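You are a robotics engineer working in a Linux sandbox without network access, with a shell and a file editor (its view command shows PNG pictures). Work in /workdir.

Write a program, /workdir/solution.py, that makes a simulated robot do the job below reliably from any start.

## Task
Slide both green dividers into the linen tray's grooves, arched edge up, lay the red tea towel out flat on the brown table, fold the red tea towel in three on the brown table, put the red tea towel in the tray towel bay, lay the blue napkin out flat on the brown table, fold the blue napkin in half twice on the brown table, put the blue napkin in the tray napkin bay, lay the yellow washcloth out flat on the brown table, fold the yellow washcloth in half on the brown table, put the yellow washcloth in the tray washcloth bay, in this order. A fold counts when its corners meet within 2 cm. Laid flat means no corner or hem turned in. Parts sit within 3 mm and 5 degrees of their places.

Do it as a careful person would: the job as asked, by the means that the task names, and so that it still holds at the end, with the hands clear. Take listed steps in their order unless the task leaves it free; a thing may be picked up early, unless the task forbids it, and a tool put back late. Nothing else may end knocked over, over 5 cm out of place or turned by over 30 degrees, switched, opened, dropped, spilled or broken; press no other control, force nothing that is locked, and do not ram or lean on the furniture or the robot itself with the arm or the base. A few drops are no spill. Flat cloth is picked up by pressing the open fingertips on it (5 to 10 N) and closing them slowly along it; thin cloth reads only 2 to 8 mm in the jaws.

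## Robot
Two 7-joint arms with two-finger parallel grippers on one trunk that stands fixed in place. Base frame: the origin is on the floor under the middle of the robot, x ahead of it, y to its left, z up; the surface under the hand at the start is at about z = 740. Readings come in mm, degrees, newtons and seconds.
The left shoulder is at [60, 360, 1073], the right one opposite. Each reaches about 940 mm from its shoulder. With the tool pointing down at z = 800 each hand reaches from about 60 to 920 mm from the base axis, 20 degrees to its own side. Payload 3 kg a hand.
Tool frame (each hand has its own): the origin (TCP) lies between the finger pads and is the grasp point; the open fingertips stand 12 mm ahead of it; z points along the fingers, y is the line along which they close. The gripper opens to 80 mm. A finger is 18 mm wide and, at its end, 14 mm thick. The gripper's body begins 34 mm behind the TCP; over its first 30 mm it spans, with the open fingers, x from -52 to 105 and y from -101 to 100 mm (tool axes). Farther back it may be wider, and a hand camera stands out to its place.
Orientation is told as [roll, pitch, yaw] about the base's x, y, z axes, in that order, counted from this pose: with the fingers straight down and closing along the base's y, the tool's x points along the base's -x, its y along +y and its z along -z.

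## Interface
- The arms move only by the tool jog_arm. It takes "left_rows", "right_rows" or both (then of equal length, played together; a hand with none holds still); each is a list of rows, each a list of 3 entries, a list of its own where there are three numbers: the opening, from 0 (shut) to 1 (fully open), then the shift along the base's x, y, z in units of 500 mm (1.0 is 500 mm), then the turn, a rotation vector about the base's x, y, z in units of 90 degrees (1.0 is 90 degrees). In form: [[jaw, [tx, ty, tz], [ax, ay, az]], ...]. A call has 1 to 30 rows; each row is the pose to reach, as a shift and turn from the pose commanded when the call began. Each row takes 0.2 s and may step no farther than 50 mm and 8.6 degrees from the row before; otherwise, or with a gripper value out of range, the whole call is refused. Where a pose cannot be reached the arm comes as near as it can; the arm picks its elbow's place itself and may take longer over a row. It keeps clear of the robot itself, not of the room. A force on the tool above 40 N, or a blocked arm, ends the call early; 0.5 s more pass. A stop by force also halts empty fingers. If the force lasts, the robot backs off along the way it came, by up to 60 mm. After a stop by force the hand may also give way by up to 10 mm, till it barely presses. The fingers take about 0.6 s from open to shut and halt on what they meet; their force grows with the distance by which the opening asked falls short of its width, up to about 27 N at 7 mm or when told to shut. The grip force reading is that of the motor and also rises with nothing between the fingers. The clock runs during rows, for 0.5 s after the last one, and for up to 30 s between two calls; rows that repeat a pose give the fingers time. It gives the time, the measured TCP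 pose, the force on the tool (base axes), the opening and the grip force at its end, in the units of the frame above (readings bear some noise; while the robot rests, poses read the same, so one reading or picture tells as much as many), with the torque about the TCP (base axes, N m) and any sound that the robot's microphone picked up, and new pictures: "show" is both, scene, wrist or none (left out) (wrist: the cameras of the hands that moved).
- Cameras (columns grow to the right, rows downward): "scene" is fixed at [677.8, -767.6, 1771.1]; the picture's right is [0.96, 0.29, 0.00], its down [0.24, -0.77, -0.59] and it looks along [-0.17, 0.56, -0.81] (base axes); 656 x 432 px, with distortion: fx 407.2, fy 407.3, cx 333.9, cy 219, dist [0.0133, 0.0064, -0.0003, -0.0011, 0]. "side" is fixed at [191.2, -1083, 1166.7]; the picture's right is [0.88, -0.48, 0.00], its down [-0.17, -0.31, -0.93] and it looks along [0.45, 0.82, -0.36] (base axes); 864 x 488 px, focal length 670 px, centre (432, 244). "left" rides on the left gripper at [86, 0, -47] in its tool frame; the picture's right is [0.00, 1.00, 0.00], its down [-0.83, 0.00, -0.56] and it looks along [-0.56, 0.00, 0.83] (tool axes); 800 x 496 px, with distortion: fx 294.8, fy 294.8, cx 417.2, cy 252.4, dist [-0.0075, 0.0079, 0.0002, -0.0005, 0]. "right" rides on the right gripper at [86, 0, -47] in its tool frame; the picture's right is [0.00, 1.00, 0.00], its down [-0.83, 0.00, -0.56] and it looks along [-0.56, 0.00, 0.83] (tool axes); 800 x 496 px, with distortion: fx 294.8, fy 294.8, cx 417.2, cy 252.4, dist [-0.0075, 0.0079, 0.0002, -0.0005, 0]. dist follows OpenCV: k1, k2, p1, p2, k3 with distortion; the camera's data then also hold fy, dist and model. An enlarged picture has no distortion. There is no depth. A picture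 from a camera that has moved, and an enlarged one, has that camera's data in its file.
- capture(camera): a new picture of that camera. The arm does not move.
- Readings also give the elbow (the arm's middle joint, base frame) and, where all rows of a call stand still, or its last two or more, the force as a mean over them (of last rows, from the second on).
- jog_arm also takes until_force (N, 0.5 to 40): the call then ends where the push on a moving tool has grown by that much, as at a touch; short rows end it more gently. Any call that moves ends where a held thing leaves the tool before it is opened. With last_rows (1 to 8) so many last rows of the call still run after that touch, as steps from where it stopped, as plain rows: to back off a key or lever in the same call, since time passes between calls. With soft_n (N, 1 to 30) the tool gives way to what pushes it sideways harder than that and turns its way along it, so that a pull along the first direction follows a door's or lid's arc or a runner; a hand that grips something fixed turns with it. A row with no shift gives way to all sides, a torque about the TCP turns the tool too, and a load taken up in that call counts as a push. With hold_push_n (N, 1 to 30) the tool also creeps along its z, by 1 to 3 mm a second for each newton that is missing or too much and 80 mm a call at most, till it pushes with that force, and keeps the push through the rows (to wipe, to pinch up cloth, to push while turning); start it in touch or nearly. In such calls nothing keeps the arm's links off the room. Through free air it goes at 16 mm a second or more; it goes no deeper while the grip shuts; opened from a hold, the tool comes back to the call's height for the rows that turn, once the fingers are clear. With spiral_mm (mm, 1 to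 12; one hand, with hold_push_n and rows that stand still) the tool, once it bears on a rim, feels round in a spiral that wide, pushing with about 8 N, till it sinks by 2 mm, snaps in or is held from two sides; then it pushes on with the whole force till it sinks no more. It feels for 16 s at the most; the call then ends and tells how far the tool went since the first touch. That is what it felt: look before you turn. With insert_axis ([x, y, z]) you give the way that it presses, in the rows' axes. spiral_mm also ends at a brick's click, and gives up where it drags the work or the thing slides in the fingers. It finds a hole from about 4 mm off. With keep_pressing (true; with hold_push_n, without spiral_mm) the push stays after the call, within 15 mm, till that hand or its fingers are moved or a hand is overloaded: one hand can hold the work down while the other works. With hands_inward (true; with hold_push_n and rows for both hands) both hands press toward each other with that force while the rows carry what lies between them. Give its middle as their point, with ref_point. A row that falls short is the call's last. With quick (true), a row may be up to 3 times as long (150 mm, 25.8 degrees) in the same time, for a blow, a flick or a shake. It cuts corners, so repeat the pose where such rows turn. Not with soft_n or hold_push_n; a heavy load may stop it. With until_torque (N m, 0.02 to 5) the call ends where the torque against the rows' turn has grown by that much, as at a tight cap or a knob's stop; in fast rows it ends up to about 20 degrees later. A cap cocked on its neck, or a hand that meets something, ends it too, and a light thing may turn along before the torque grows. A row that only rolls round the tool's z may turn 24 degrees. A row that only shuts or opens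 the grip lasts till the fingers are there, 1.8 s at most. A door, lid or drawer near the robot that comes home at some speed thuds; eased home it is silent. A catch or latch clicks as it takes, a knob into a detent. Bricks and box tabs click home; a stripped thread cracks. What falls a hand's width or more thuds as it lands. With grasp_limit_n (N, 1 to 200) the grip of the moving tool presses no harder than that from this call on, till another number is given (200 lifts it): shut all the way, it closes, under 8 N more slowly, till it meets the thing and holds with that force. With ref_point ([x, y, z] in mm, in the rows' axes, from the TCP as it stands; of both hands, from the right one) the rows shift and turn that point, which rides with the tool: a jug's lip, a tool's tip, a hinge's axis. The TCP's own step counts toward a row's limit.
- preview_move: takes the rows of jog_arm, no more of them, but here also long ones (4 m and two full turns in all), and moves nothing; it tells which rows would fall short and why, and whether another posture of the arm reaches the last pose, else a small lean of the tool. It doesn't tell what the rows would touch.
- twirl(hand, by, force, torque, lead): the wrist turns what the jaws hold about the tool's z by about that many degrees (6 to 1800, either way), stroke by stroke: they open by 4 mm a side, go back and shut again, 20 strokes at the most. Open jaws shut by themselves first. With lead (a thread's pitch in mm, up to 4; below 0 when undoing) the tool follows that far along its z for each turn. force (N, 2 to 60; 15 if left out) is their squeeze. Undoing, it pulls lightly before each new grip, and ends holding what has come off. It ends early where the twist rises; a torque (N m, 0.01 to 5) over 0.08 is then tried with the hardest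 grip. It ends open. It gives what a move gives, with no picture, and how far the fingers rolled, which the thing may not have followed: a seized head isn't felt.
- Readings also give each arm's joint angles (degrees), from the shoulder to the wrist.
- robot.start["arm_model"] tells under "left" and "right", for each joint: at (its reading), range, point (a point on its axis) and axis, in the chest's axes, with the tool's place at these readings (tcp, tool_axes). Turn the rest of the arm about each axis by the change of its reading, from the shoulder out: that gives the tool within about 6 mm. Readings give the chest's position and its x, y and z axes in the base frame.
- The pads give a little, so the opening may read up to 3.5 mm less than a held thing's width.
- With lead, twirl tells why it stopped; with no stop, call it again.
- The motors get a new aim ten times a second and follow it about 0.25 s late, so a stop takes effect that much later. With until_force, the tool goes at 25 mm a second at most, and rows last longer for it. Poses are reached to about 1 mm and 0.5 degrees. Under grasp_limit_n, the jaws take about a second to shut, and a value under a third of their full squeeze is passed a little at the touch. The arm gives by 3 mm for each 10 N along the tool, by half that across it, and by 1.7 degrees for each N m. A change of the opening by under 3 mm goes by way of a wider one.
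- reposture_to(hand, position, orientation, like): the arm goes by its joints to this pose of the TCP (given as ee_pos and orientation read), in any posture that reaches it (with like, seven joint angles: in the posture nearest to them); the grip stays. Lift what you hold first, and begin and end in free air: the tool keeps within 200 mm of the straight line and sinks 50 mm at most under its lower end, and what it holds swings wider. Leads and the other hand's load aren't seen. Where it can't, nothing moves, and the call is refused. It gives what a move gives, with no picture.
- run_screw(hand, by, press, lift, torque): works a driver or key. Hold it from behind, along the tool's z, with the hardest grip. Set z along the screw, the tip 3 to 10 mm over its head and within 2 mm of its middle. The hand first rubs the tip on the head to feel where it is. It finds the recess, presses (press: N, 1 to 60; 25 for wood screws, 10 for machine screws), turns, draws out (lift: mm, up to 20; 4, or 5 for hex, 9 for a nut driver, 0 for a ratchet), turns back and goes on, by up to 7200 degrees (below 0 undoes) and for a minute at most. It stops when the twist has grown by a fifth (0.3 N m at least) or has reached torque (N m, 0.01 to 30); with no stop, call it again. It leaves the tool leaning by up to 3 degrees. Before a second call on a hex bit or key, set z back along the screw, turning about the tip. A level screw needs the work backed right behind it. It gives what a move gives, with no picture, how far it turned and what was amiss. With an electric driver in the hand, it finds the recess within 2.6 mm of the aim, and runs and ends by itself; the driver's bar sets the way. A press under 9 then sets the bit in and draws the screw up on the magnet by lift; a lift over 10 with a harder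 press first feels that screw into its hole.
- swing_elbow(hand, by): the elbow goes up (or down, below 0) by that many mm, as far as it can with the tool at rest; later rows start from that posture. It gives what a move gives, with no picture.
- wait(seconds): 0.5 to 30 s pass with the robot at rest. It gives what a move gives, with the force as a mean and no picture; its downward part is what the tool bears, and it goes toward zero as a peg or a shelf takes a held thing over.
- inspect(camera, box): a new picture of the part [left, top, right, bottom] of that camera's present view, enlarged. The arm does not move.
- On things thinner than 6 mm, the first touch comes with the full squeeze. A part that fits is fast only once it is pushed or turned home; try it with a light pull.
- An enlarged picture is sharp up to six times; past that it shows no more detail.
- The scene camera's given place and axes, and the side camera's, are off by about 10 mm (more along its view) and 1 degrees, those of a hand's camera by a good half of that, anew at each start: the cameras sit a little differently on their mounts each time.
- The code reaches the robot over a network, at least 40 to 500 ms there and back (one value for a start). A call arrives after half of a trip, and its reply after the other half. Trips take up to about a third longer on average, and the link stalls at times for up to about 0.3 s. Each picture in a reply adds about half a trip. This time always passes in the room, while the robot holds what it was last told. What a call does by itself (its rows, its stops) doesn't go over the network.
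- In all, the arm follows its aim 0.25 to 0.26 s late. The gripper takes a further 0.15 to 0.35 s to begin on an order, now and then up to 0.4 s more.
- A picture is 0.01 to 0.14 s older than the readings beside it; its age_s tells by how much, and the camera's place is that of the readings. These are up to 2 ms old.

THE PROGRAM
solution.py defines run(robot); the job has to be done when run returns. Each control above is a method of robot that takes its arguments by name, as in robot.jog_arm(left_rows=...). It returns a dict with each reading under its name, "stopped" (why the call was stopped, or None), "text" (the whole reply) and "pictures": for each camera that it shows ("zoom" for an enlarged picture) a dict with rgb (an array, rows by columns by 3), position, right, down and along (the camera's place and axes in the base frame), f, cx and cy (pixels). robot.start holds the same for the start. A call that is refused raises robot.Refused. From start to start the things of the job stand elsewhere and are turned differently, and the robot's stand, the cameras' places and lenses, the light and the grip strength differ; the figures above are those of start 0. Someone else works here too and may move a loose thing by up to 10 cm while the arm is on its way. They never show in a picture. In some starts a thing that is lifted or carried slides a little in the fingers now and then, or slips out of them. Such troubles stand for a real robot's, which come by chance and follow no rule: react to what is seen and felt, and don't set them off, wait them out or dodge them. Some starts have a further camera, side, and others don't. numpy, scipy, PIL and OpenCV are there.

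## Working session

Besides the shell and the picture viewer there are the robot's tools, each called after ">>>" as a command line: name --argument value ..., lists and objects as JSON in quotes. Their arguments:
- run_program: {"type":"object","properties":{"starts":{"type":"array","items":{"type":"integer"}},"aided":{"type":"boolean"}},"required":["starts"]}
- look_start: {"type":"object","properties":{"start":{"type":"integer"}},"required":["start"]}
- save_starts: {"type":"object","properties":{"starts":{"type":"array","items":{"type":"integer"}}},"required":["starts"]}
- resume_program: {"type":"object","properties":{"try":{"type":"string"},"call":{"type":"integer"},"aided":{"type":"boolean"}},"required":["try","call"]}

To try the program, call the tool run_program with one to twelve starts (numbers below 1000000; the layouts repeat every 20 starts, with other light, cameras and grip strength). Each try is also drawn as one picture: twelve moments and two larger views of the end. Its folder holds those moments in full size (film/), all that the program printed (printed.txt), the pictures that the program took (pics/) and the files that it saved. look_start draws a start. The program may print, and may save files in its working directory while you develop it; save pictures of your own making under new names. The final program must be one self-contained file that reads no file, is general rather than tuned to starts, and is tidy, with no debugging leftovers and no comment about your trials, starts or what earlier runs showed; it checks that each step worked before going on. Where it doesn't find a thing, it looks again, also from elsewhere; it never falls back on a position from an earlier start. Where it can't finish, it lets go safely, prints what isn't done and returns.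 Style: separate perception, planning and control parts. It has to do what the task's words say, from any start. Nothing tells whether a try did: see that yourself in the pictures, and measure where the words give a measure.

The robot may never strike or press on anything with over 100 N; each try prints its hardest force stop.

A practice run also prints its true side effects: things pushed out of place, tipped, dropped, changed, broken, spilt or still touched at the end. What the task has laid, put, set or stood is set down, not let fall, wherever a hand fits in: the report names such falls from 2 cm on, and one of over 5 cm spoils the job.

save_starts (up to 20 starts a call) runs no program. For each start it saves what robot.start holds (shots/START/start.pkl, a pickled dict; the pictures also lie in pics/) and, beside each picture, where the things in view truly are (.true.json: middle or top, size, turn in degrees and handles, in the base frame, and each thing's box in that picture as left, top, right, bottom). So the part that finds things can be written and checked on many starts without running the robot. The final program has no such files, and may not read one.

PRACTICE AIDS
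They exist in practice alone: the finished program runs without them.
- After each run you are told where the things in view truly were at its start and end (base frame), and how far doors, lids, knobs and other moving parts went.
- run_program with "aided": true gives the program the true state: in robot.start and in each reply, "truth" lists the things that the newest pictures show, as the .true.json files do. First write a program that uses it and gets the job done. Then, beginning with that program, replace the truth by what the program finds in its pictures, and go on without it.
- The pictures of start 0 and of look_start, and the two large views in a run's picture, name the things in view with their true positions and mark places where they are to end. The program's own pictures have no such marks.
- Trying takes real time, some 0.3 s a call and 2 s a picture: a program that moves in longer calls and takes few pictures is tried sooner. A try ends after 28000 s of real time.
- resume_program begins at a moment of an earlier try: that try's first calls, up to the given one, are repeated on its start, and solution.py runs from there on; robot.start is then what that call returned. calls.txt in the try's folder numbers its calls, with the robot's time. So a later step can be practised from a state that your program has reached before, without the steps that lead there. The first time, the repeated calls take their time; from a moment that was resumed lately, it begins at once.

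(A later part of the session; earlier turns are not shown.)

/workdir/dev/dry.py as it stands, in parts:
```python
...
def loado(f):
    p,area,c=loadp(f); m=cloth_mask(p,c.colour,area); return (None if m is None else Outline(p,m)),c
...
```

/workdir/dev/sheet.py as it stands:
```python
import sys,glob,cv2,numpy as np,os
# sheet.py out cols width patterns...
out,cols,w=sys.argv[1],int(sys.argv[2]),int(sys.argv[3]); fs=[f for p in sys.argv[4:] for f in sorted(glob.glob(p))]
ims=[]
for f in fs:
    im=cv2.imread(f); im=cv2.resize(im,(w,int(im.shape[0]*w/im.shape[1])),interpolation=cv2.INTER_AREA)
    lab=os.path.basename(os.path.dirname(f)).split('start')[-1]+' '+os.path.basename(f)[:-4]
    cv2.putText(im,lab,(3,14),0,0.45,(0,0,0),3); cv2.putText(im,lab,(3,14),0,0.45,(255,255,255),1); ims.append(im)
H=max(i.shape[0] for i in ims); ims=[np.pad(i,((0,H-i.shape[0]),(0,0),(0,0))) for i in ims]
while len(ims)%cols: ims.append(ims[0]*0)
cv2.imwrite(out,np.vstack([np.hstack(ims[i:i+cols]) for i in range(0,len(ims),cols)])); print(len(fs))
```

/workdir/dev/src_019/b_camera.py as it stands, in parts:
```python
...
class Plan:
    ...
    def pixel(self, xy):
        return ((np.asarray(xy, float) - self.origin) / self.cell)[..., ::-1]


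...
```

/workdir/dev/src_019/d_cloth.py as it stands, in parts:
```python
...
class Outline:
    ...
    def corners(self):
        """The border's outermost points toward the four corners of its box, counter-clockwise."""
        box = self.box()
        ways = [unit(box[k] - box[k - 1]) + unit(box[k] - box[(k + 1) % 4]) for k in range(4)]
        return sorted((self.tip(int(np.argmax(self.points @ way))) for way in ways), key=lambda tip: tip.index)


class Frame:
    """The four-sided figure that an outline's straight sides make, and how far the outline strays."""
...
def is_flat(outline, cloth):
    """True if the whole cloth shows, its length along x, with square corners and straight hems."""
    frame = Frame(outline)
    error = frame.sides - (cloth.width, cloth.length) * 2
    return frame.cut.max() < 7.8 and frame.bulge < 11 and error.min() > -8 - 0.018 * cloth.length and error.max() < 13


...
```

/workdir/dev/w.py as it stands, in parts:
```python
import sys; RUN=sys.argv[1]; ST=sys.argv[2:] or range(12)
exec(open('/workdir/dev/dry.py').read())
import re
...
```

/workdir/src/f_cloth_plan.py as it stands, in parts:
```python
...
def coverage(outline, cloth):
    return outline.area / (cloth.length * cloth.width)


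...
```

View /workdir/v/a.png

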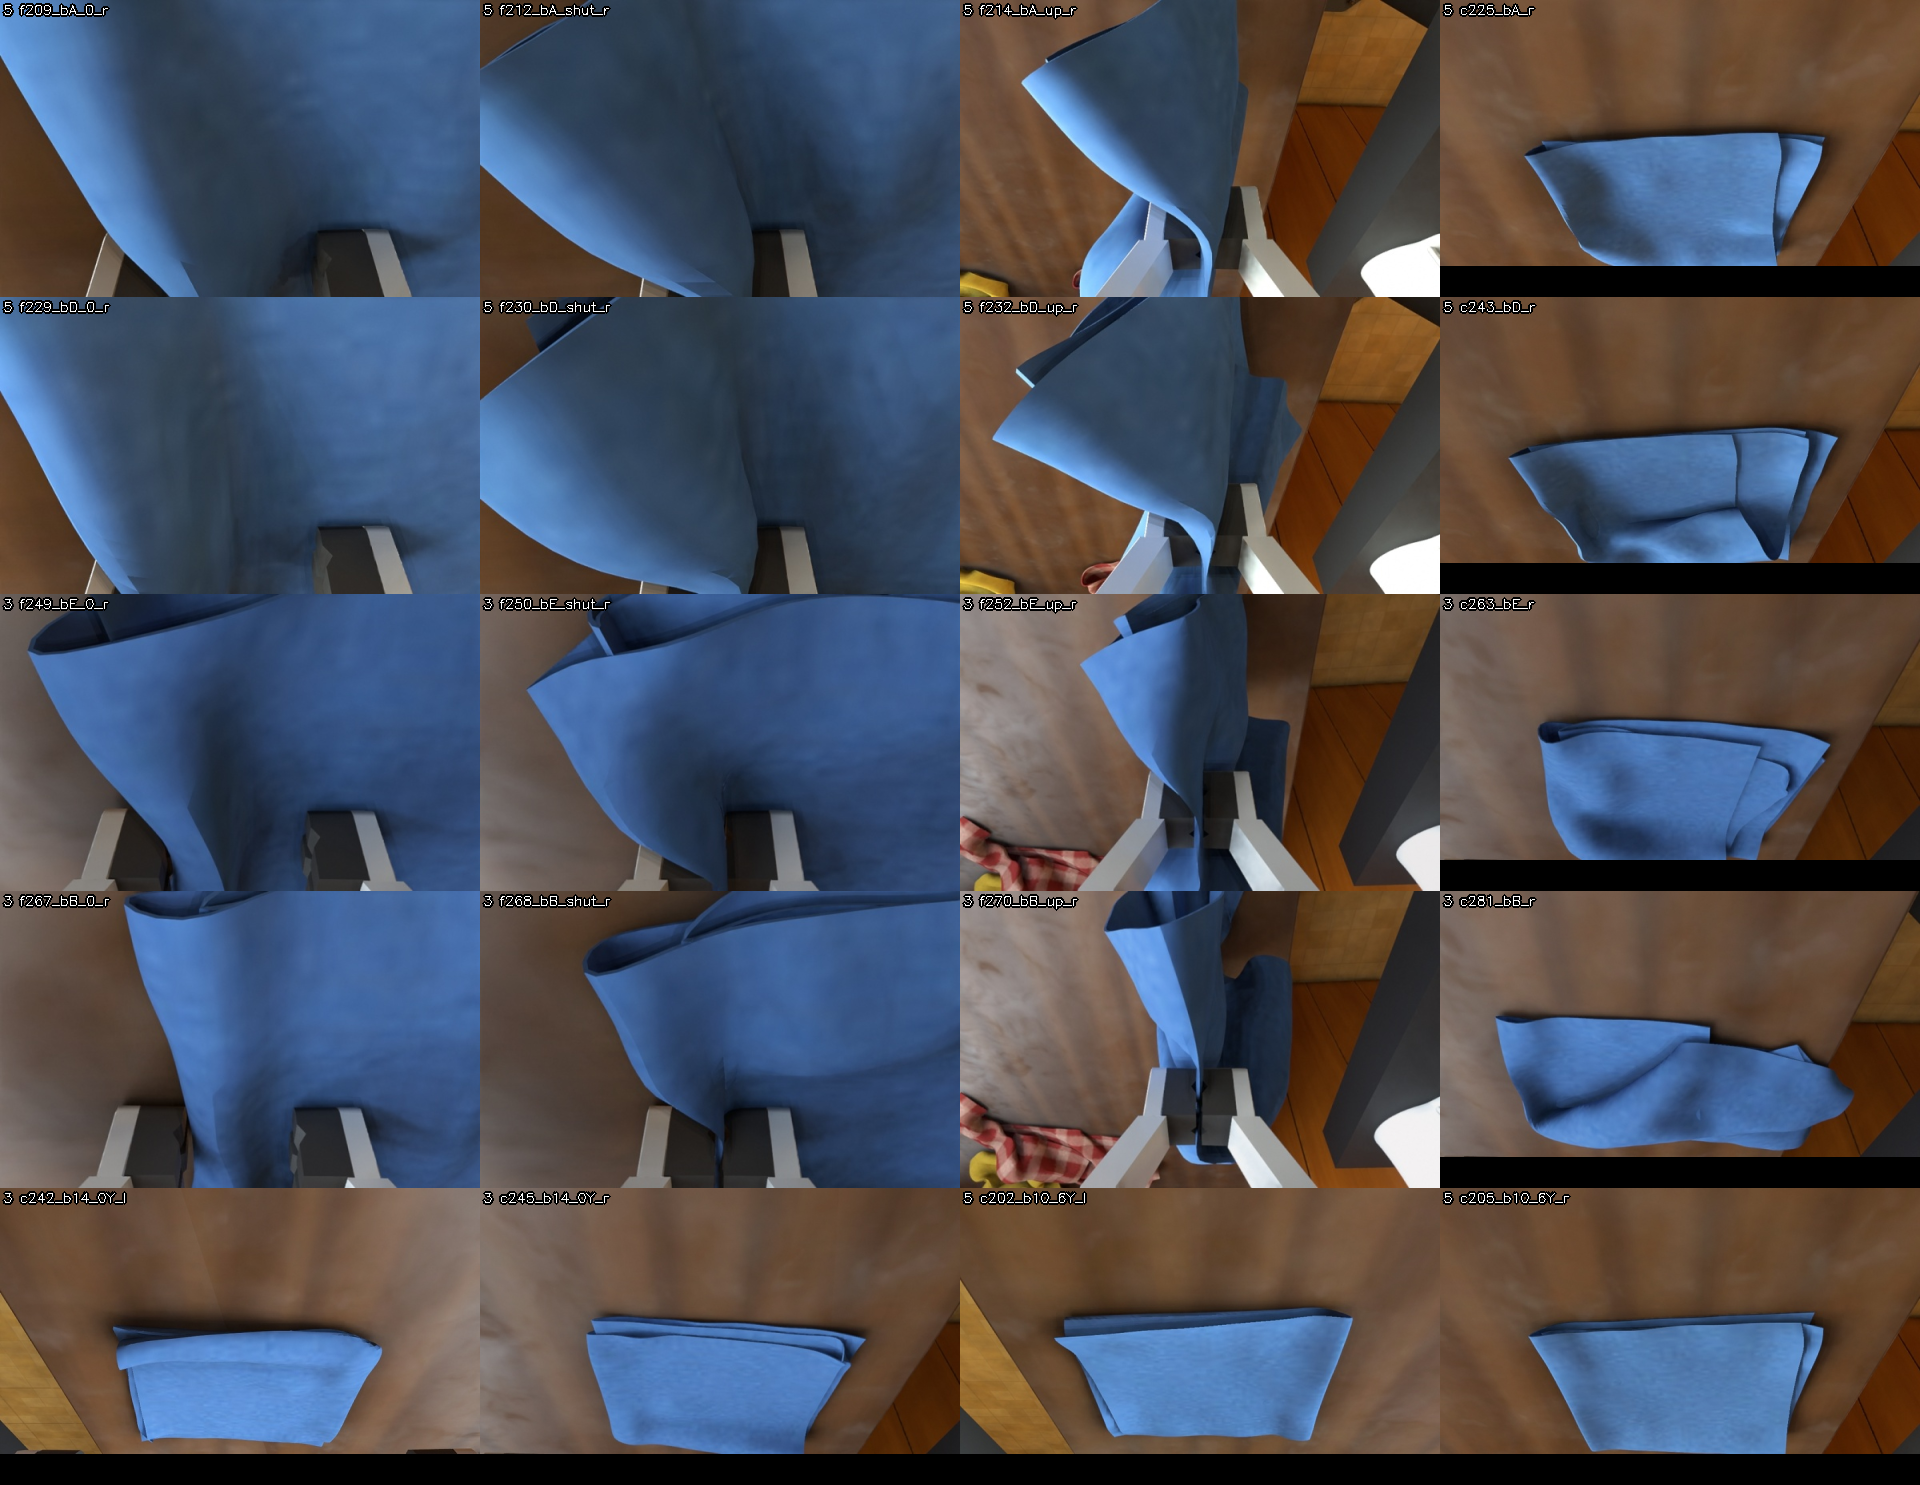

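```bash
cd /workdir; cat dev/ev.py | head -60; cat dev/dry.py | head -80; for s in 0 1 2 3 4 5 6 7 8 9 10 11; do python3 dev/ev.py 022 $s | cut -c1-900; done
```

```text
import sys,re
r=sys.argv[1]
for s in sys.argv[2:]:
    out=[];t=0; txt=open(f'/workdir/runs/{r}_start{s}/log.txt').read()
    for l in txt[txt.find('\nscene'):].split('\n'):
        l=l.strip()
        if l.startswith('LOOK'):
            m=re.match(r'LOOK (\w)\w+ area (\S+)',l); out.append(f'{m[1]}{float(m[2])*100:.0f}')
        elif l.startswith('PINCH'):
            w=l.split(); out.append({'make_fold':'F','make_stow':'G','spread':'S','trail':'T','shift':'sh'}.get(w[1],w[1])+('X' if w[2]=='False' else '')+(''.join(w[3:]) if w[2]=='False' or 'make' in w[1] else ''))
        elif 'REFUSED' in l: out.append('ref')
        elif 'STOP' in l and 'changed by' not in l: out.append('!'+l.split()[0]+('force' if 'limit' in l else '' if 'left the' in l else 'block' if 'blocked' in l else '?'))
        elif l.startswith('NOTE') and not re.match(r'NOTE (mid|drape|lay_in|BAY \w+ None)',l): out.append('{'+(l[5:] if l[5:7]=='T ' else re.sub(r'\[.*','',l[5:])).replace('True','Y').replace('False','N').replace('yellow ','').replace('blue ','').replace('red ','')+'}')
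        elif 'Unfinished:' in l or 'Error' in l: out.append('<'+l[-40:].replace('Unfinished: ','')+'>')
        m=re.search(r' t=([\d.]+)',l)
        if m: t=m[1]
    print(s+':',' '.join(out),'t='+t)
# dry run of the cloth moves against a perfect fake robot, on a saved outline
import sys,pickle,glob,numpy as np
src=open('/workdir/solution.py').read(); exec(src)
os.chdir('/tmp')
class Fake:
    Refused=Exception
    def __init__(s):
        s.start=pickle.load(open('/workdir/shots/0/start.pkl','rb')); s.r=dict(s.start); s.P={h:Pose(vec(*s.start[h+'_ee_pos']),tool()) for h in HANDS}; s.worst=[]
    def inspect(s,**kw): return {'pictures':{'zoom':s.start['pictures']['left']}}
    def capture(s,**kw): return s.inspect()
    def preview_move(s,**kw): return {'text':'ok'}
    def reposture_to(s,hand,position,orientation,like):
        r,p,y=orientation; s.P[hand]=Pose(vec(*position),tool(y,p,r)); s.r[hand+'_ee_pos']=position; s.r[hand+'_orientation']=orientation; s.r['t']+=2.5; s.r['stopped']=None
        return dict(s.r)
    def jog_arm(s,**kw):
        n=0
        for h in HANDS:
            rows=kw.get(h+'_rows')
            if not rows: continue
            b=s.P[h]; prev=b; n=len(rows); assert n<=30
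            for j,t,a in rows:
                p=Pose(b.at+500*vec(*t),Rotation.from_rotvec(vec(*a)*90,degrees=True).as_matrix()@b.axes)
                assert 0<=j<=1 and size(p.at-prev.at)<=50 and angle_of(p.axes@prev.axes.T)<=8.6,(j,size(p.at-prev.at),angle_of(p.axes@prev.axes.T)); prev=p
                if reach_margin(h,p)<3 or abs(twist(h,p))>158 or wrist_bend(h,p)<3: s.worst.append((sys._getframe(3).f_code.co_name,sys._getframe(4).f_code.co_name,h,p.at.round(),round(reach_margin(h,p)),round(twist(h,p)),round(wrist_bend(h,p))))
            s.P[h]=p; s.r[h+'_ee_pos']=p.at.tolist(); s.r[h+'_orientation']=Rotation.from_matrix(p.axes@np.diag([-1.,1,-1])).as_euler('xyz',degrees=True).tolist(); s.r[h+'_gripper_width']=max(80*j,3)
        s.r['t']+=0.2*n+0.8; s.r['stopped']=None
        return dict(s.r)

def rect(x0,x1,y0,y1):
    p=Plan.__new__(Plan); p.origin=vec(100,-300); p.cell=1.; st=np.arange(860.); p.xy=p.origin+np.stack(np.meshgrid(st,st,indexing='ij'),-1); p.seen=np.ones((860,860),bool); p.rgb=np.zeros((860,860,3),np.uint8)
    return Outline(p,(p.xy[...,0]>x0)&(p.xy[...,0]<x1)&(p.xy[...,1]>y0)&(p.xy[...,1]<y1))
C={c.colour:c for c in CLOTHS}
def loadp(f):
    png,origin,seen,colour,nx,wy=pickle.load(open(f,'rb'))
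    p=Plan.__new__(Plan); p.origin=origin; p.cell=1.; st=np.arange(860.); p.xy=p.origin+np.stack(np.meshgrid(st,st,indexing='ij'),-1)
    p.seen=np.unpackbits(seen)[:860*860].reshape(860,860)>0; p.rgb=cv2.imdecode(png,1)
    x,y=np.moveaxis(p.xy,-1,0); area=(x>nx+3)&(x<nx+690)&(y<wy-4)&(y>-310)
    return p,area,C[colour]
def loado(f):
    p,area,c=loadp(f); m=cloth_mask(p,c.colour,area); return (None if m is None else Outline(p,m)),c
def fake(ry=-30):
    fk=Fake(); sp=Spy(fk); SPY[:]=[sp]; arms=Arms(sp); sc=Scene(arms); sc.table_z,sc.near_x,sc.wall_y,sc.rest_y,sc.tray=740,300,628,ry,Tray((625,-480),0)
    sc.rest_at=vec(700,-142); sc.first_views['left']=View(fk.start['pictures']['left']); return fk,Linen(arms,sc)
0: b39 sh r20 T y42 sh r39 S r69 SX[2.4,0.0] r69 T r49 S r63 S r100 ![174] S r100 S r100 S r101 S ![220]force r52 S r100 S r100 S r100 S r100 S r101 S <ed: the red tea towel would not lie flat> t=860.6
1: r21 sh b39 T y41 sh b52 S b60 S b99 {FLAT 292 280 289 285 c4 b6 t=299} {VAR 8 10} F[2.2,2.3] b52 {FOLD 2 Y 144 296 145 297 c3 b2 t=344} F[2.4,1.9] b35 {FOLD 4 N 251 125 141 231 c47 b22 t=393} b35 T b41 T b58 T b42 ref S b67 S b98 S b101 S b102 {FLAT 297 293 289 288 c6 b7 t=693} {VAR 0 18} F[1.8,2.4] b52 {FOLD 2 N 150 295 144 297 c16 b17 t=739} b52 T b29 T b37 T b53 S <shed: the blue napkin would not lie flat> t=880.1
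2: b38 ![73] sh r20 T y40 sh r43 S r62 SX[0.1,2.2] r59 S r96 S r98 S r98 S r100 {FLAT 256 411 254 409 c6 b5 t=493} F[2.3,2.6] r34 {FOLD 3 Y 261 134 257 141 c8 b8 t=544} ![206] trial {T rE [8.8, 3.4] [7.6, 3.6]} r34 {R Y 261 136 252 143 c10 b11} ![221] trial {T rF [4.1, 3.1] [3.8, 3.1]} r37 {R Y 259 148 253 152 c12 b10} trial {T rA [5.2, 3.8] [4.9, 3.8]} r37 {R N 259 149 254 155 c10 b9} ![250] trial {T rD [4.5, 8.1] [4.3, 3.3]} r38 {R N 262 155 249 158 c11 b10} trial {T rH [5.1, 3.2] [5.3, 3.2]} r39 {R N 262 160 254 156 c10 b9} trial {T rB [7.5, 3.9] [4.3, 3.6]} r39 {R N 259 159 264 158 c15 b10} ![293] trial {T rG [5.2, 3.5] [5.1, 3.4]} r40 {R N 261 159 261 162 c9 b9} trial {T rC [4.9, 3.7] [4.7, 3.6]} r40 {R N 262 162 257 162 c10 b12} G[4.0,3.3] {BAY 262 164 256 158 c10 b10 } sh {STOW N A t=922} <ed: the red tea towel would not lie flat> t=922
3: r20 sh b29 T y41 sh b48 S b87 S b102 {FLAT 292 290 297 288 c6 b8 t=477} {VAR 14 0} F[2.4,2.3] b53 {FOLD 2 Y 145 302 148 293 c13 b12 t=533} F[2.1,3.0] b27 {FOLD 4 Y 152 152 146 149 c8 b8 t=590} trial {T bE [3.2] [2.8]} b28 {R N 162 166 134 155 c11 b11} trial {T bB [2.0] [2.0]} b26 {R N 129 191 111 196 c12 b13} b26 T b30 T b39 ref S b97 S b101 ![346] S <shed: the blue napkin would not lie flat> t=901.1
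4: b39 sh r20 T y41 sh r38 T r50 T r35 SX[0.0,2.1] r34 S r53 TXNone r53 T r42 T r41 S r58 S r48 TX[0.0] r48 T r39 S r60 S r28 T r38 TX[0.0] r38 T <ed: the red tea towel would not lie flat> t=872.9
5: r20 sh b39 T y42 sh b53 S b67 S b101 {FLAT 287 291 294 291 c3 b4 t=367} {VAR 10 6} F[2.0,2.2] b52 {FOLD 2 Y 146 297 146 297 c3 b4 t=414} F[3.5,3.6] b28 {FOLD 4 Y 150 156 148 149 c7 b6 t=471} ![210] ![211] trial {T bA [3.2] [3.2]} b27 {R Y 153 154 146 142 c7 b7} trial {T bD [2.9] [2.7]} b28 {R N 150 172 144 145 c5 b5} b28 T b40 T b53 S b78 S b100 S b99 S b100 {FLAT 296 278 289 293 c5 b4 t=827} {VAR 12 0} F[1.7,1.6] b55 {FOLD 2 N 154 300 159 288 c9 b8 t=873} <shed: the blue napkin would not lie flat> t=873
6: r20 sh b40 T y42 sh b49 S b93 S b100 S b103 S b103 {FLAT 301 292 290 290 c6 b5 t=638} {VAR 12 0} FX[0.0,1.9] b98 {FOLD 2 N 275 281 294 298 c10 b11 t=675} b99 T b30 T b57 S b68 T b47 S b56 S <shed: the blue napkin would not lie flat> t=894.1
7: r21 sh b39 T y41 sh b51 S ![109]block b34 T b44 S b99 S b98 {FLAT 295 277 291 282 c4 b5 t=382} {VAR 8 10} F[2.1,2.0] b52 {FOLD 2 N 146 311 148 287 c16 b15 t=425} b53 T b35 T b42 T b56 S b82 S b101 S b102 S b103 S b102 S b103 {FLAT 296 291 293 292 c5 b6 t=791} {VAR 0 18} F[2.2,2.2] b54 {FOLD 2 Y 148 297 150 298 c4 b4 t=837} FX[7.9,0.0] b50 {FOLD 4 N 149 300 144 274 c10 b10 t=881} <shed: the blue napkin would not lie flat> t=891.3
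8: b38 ![101] sh r20 T y40 sh r43 S r67 S r98 S r99 {FLAT 255 410 252 406 c6 b6 t=409} F[2.5,2.1] r35 {FOLD 3 Y 258 136 259 144 c8 b9 t=457} trial {T rA [11.4, 3.4] [10.2, 3.3]} r36 {R Y 255 142 260 146 c4 b13} trial {T rD [8.5, 4.4] [7.5, 4.3]} r38 {R N 263 150 256 160 c8 b8} trial {T rH [4.7, 4.5] [4.7, 4.5]} r39 {R N 265 157 254 163 c8 b12} ![236] trial {T rB [10.7, 9.3] [10.2, 3.0]} r40 {R N 255 157 270 167 c7 b10} r40 T r31 T r39 S r43 TX[0.0] r43 TX[0.1] r42 TX[0.0] r42 T r34 S r60 S <ed: the red tea towel would not lie flat> t=904.2
9: r20 sh b39 T y41 sh b32 ref SX[2.3,0.2] b30 S b70 S b103 {FLAT 290 293 296 292 c5 b5 t=366} {VAR 14 0} F[2.2,2.2] b53 {FOLD 2 Y 147 303 148 295 c13 b13 t=414} F[1.8,2.0] b35 {FOLD 4 N 255 123 149 222 c36 b20 t=464} b35 T b25 T b55 S b53 S b101 S b100 S b102 S b103 S b100 S <shed: the blue napkin would not lie flat> t=871.5
10: b39 sh r20 T y41 sh r37 S r68 S r99 S r100 {FLAT 258 413 255 409 c6 b5 t=418} F[2.8,3.2] r36 {FOLD 3 Y 263 138 259 147 c13 b13 t=469} trial {T rE [11.4, 11.8] [10.8, 10.9]} r36 {R N 257 137 266 155 c12 b16} trial {T rF [7.3, 3.4] [6.2, 3.5]} r38 {R N 263 145 264 157 c12 b11} trial {T rA [4.0, 8.1] [4.0, 4.2]} r38 {R N 262 149 267 158 c13 b11} trial {T rD [4.6, 8.6] [4.4, 4.7]} r38 {R N 269 146 259 160 c15 b13} ![251] trial {T rH [9.2, 4.5] [4.5, 4.4]} r39 {R N 271 153 259 162 c14 b12} trial {T rB [8.7, 11.9] [3.8, 11.5]} r40 {R N 263 154 268 167 c15 b16} r40 T r35 T r50 S r40 S r93 S <ed: the red tea towel would not lie flat> t=888.6
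11: r20 sh b39 T y41 sh b48 ref SX[0.0,2.3] b49 TX[0.0] b49 TX[0.0] b51 T b41 T b48 S b67 S b100 S b100 {FLAT 296 293 285 282 c6 b7 t=499} {VAR 10 6} F[2.4,2.1] b51 {FOLD 2 Y 144 288 148 294 c2 b3 t=547} F[1.7,2.2] b36 {FOLD 4 N 270 127 137 248 c64 b27 t=598} b36 T b35 ref S b56 T b62 ref S ![291] b22 T b43 S b67 S <shed: the blue napkin would not lie flat> t=865.9
```

```bash
cd /workdir; R=runs/022_start; python3 dev/sheet.py v/a.png 6 320 "${R}0/o*.jpg" "${R}4/o*.jpg"
```

```text
37
```

View /workdir/v/a.png

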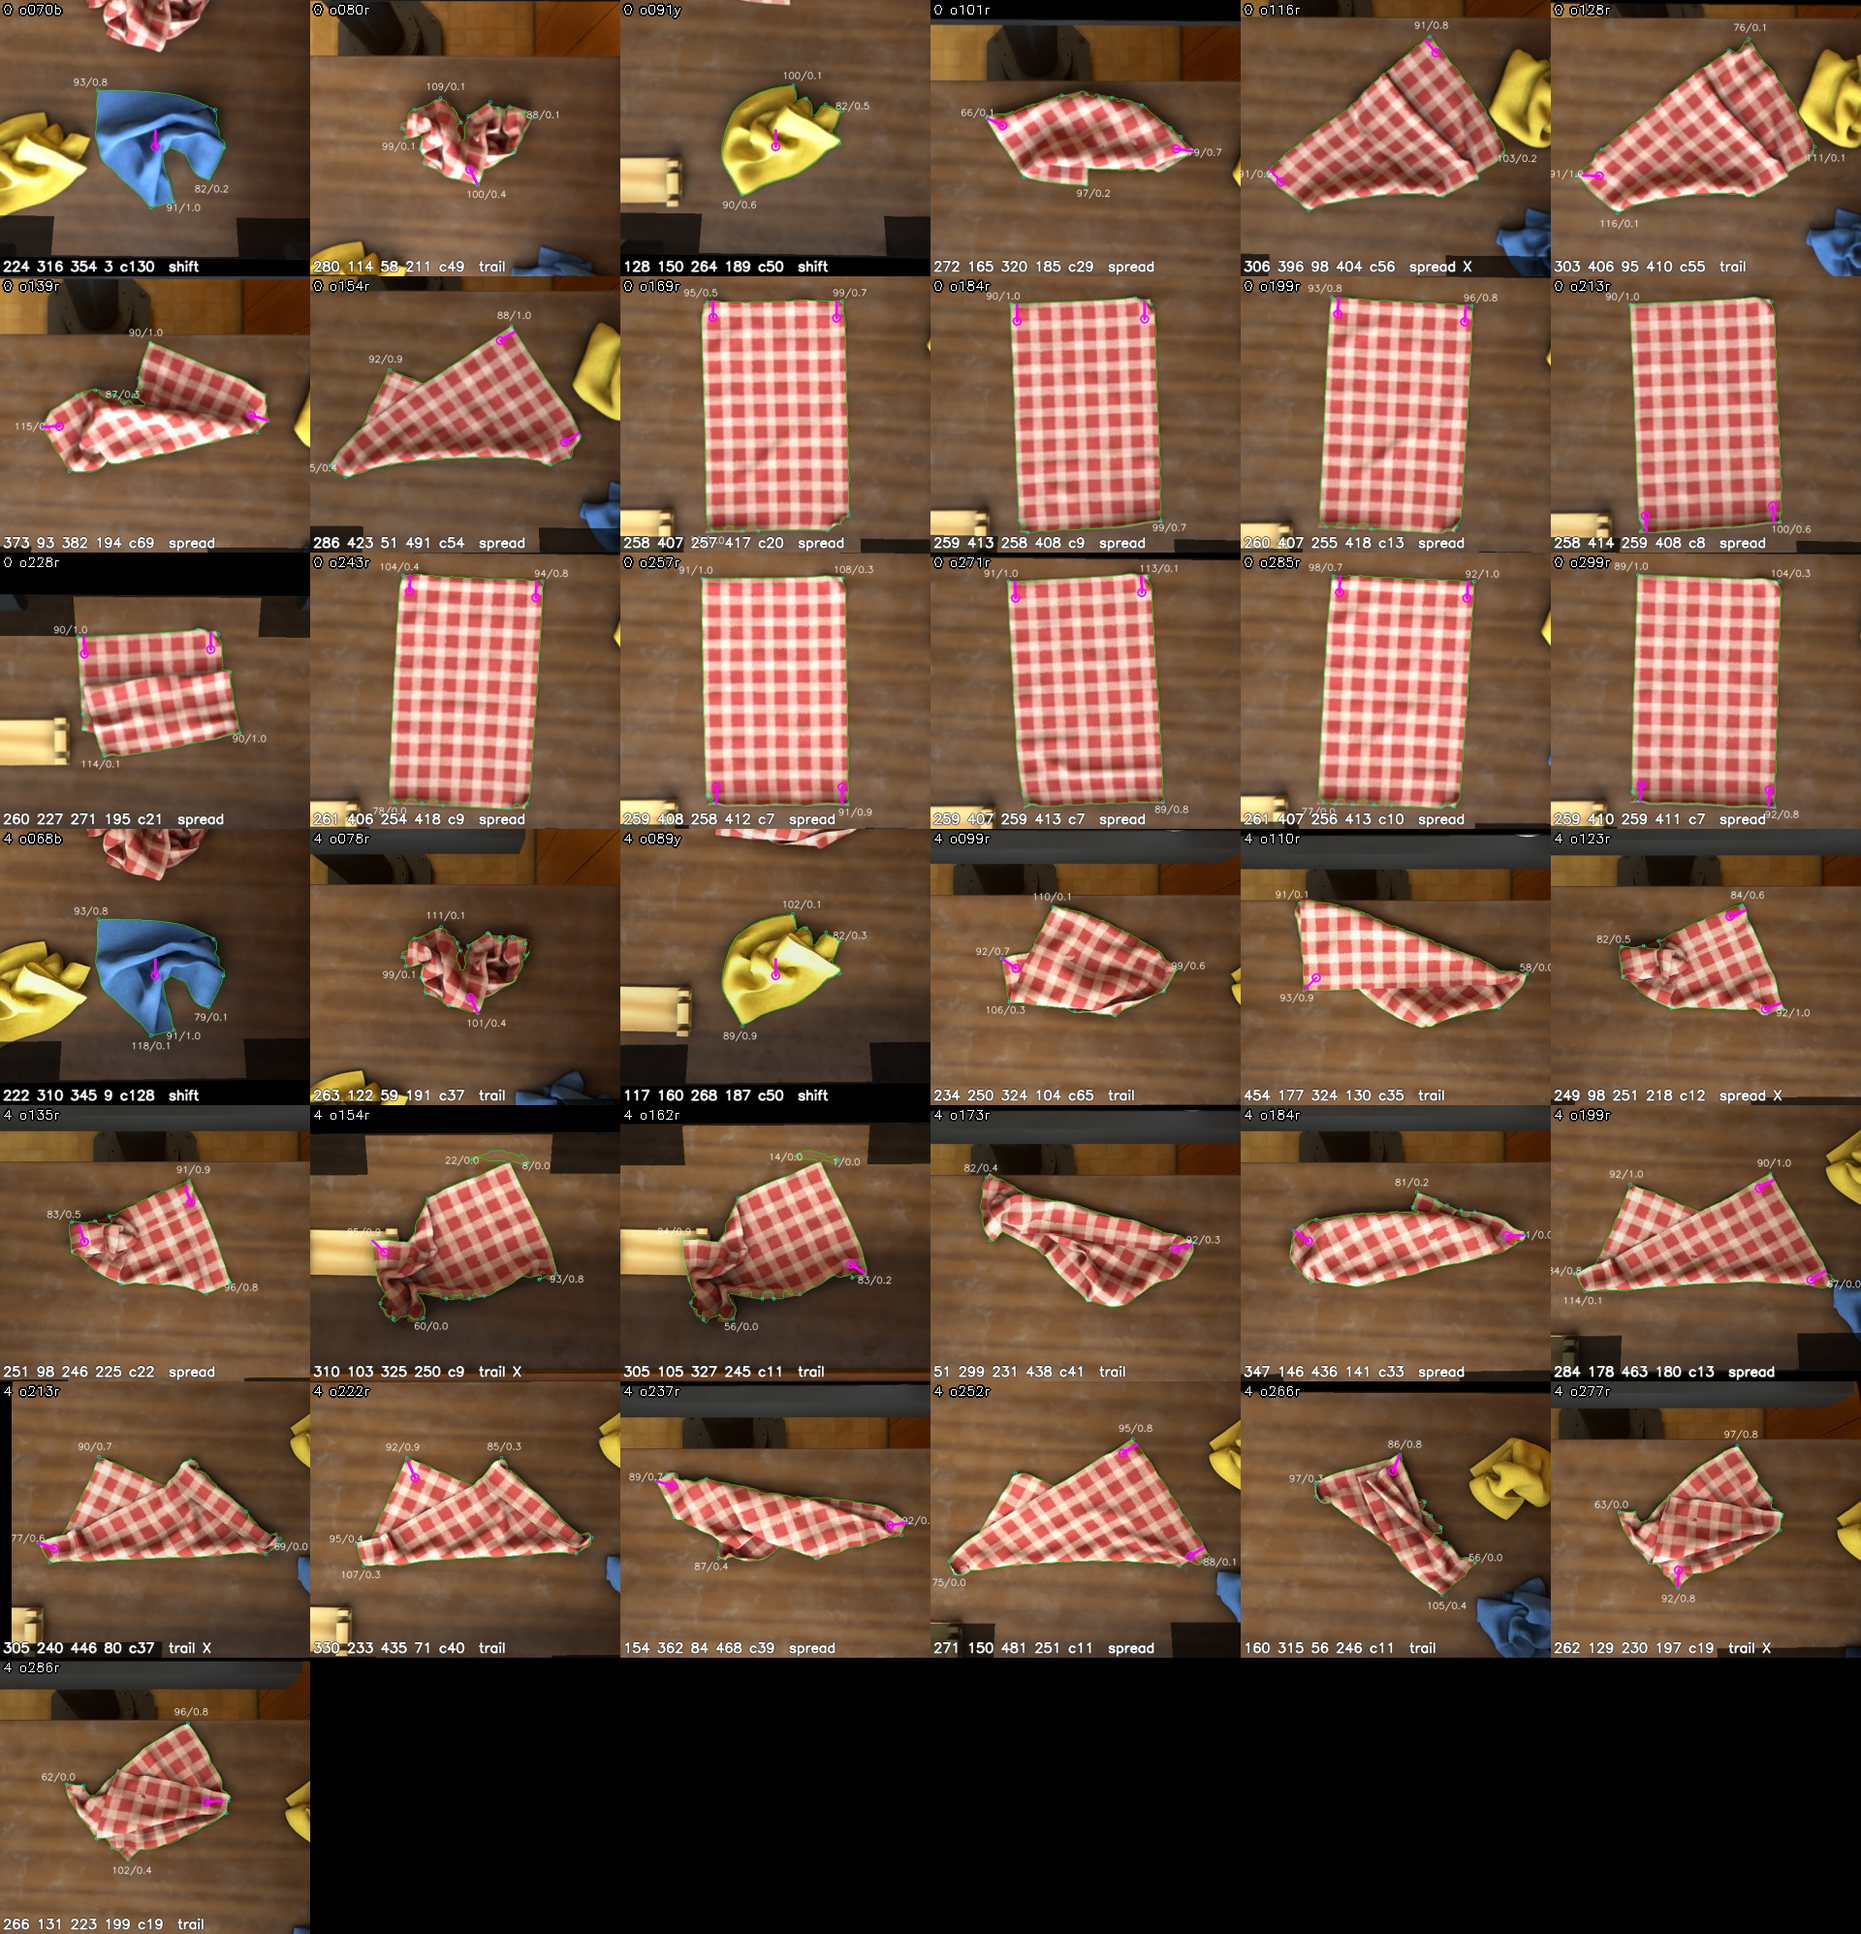

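```bash
cd /workdir; cat > /tmp/k1.py <<'E'
exec(open('/workdir/dev/dry.py').read())
import sys
rows=[]
for s,lo,hi in eval(sys.argv[1]):
    for f in sorted(glob.glob(f'/workdir/runs/022_start{s}/p*.pkl')):
        n=int(f[-7:-4])
        if not lo<=n<=hi: continue
        o,c=loado(f)
        if o is None or coverage(o,c)<0.96: continue
        F=Frame(o); ims=[]
        for k in range(4):
            col,row=np.round(o.plan.pixel(F.corners[k]*0.93+0.07*o.centre)).astype(int)
            im=cv2.resize(o.plan.rgb[row-30:row+30,col-30:col+30,::-1],None,fx=3,fy=3,interpolation=cv2.INTER_CUBIC)
            cv2.putText(im,'%.1f'%F.cut[k],(70,100),0,.6,(0,0,0),2); ims.append(im)
        im=np.hstack(ims); cv2.putText(im,f'{s}:{n} '+' '.join('%d'%x for x in F.sides)+' b%.1f %s'%(F.bulge,is_flat(o,c)),(3,14),0,.5,(0,255,0),2); rows.append(im)
while len(rows)%2: rows.append(rows[0]*0)
h=len(rows)//2
cv2.imwrite('/workdir/v/a.png',np.hstack([np.vstack(rows[:h]),np.vstack(rows[h:])]))
E
python3 /tmp/k1.py "[(0,0,999),(9,200,999),(7,200,999)]"
```

```text
(no output)
```

View /workdir/v/a.png

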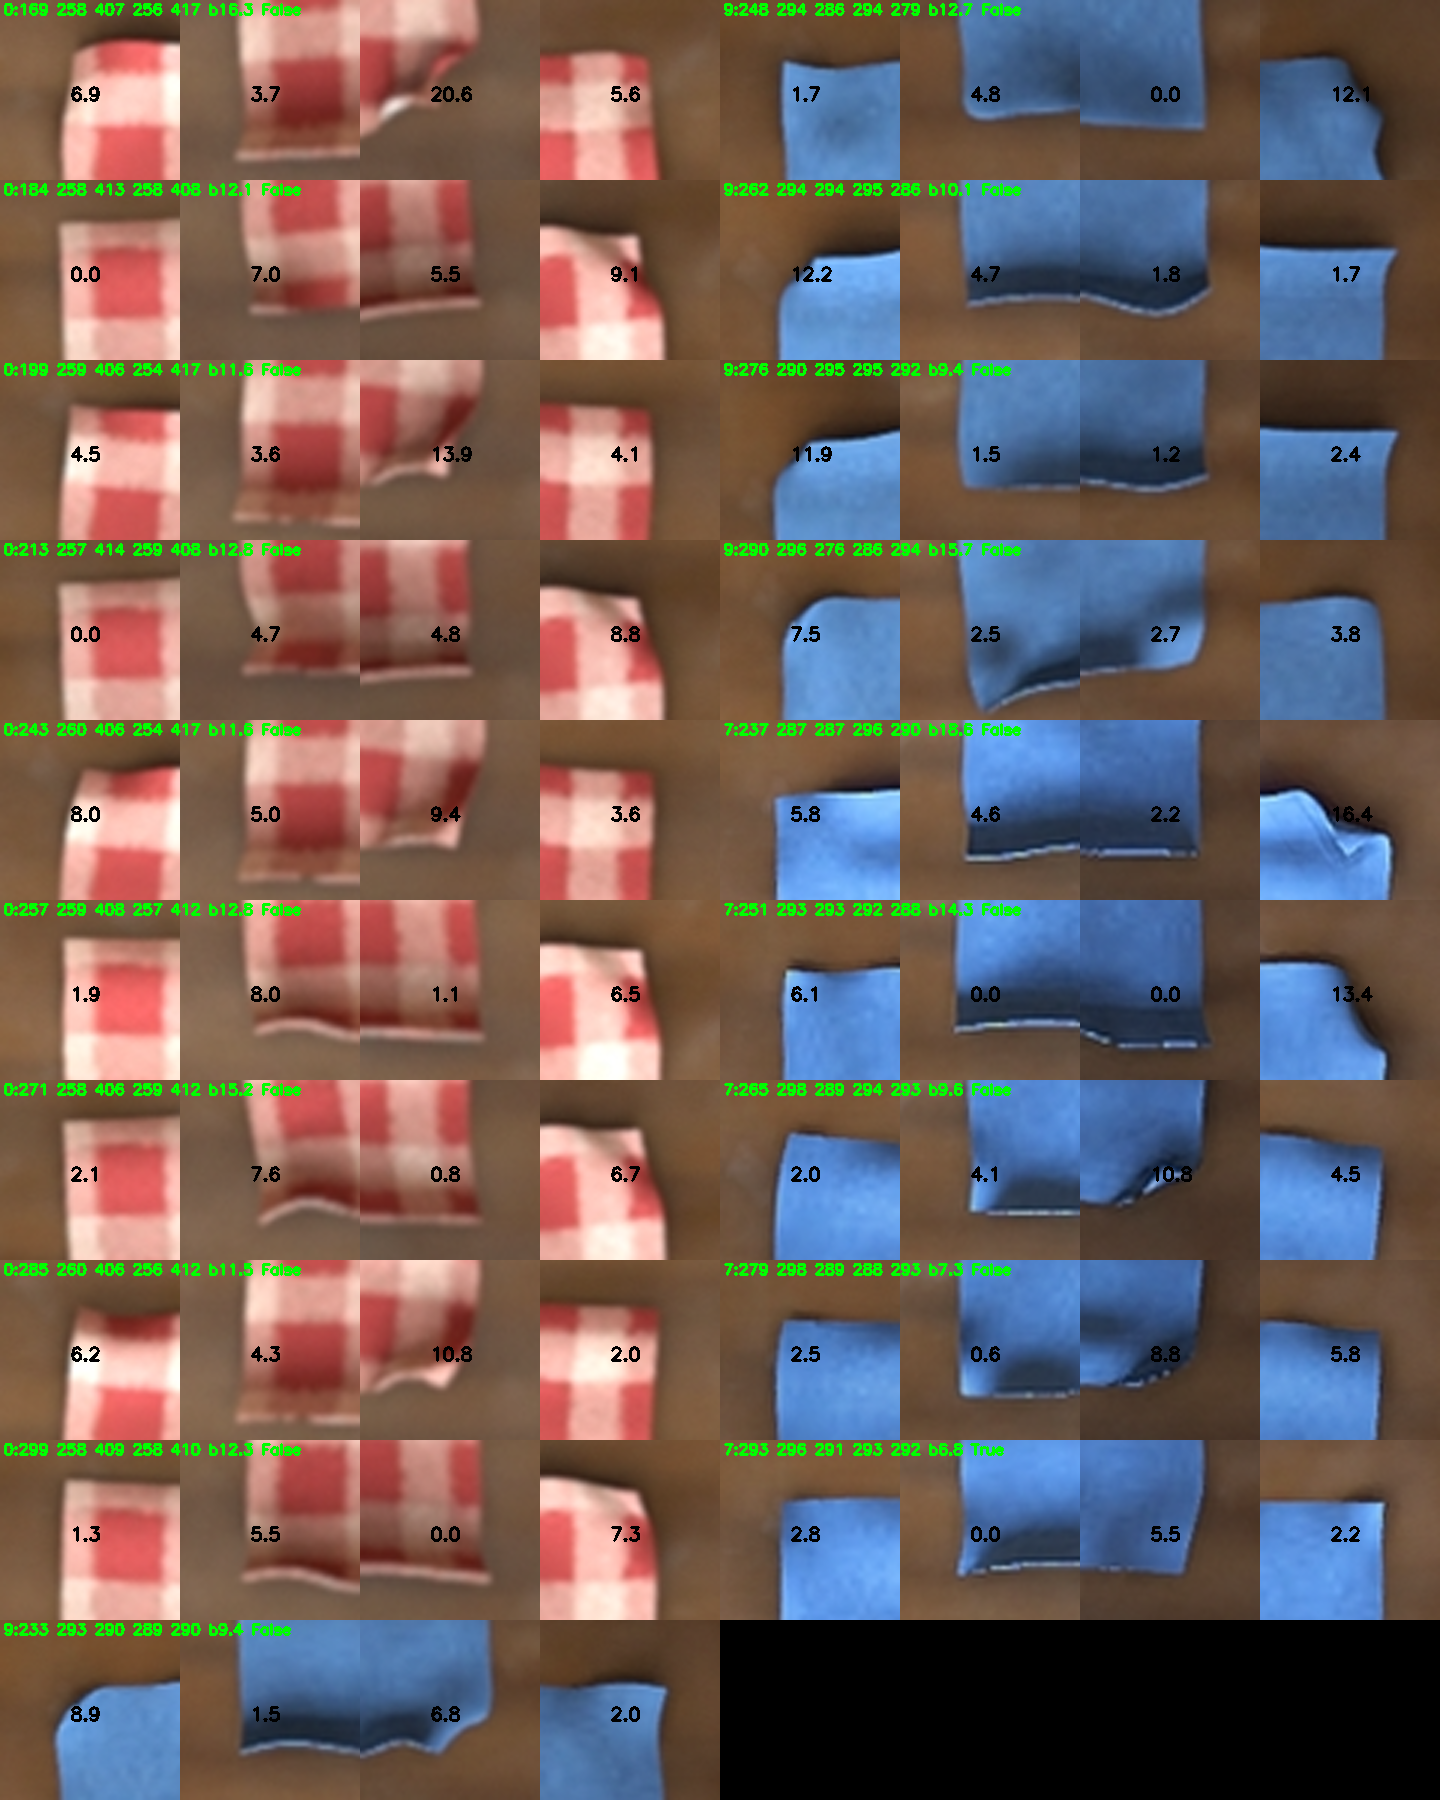

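```bash
cd /workdir; R=runs/022_start; python3 dev/sheet.py v/a.png 6 320 "${R}8/f193*" "${R}8/f194*" "${R}8/f195*" "${R}8/f207*" "${R}8/f208*" "${R}8/f209*" "${R}10/f194*" "${R}10/f195*" "${R}10/f196*" "${R}10/f222*" "${R}10/f223*" "${R}10/f224*" "${R}2/f235*" "${R}2/f236*" "${R}2/f237*" "${R}2/f326*" "${R}2/f328*" "${R}2/b335*"; ls ${R}8/o*r.jpg | tail -14 | head -6; python3 dev/sheet.py v/b.png 5 384 $(ls ${R}8/o*r.jpg | sed -n '6,10p') $(ls ${R}2/o*r.jpg | sed -n '9,13p')
```

```text
35
runs/022_start8/o189r.jpg
runs/022_start8/o203r.jpg
runs/022_start8/o217r.jpg
runs/022_start8/o231r.jpg
runs/022_start8/o246r.jpg
runs/022_start8/o248r.jpg
10
```

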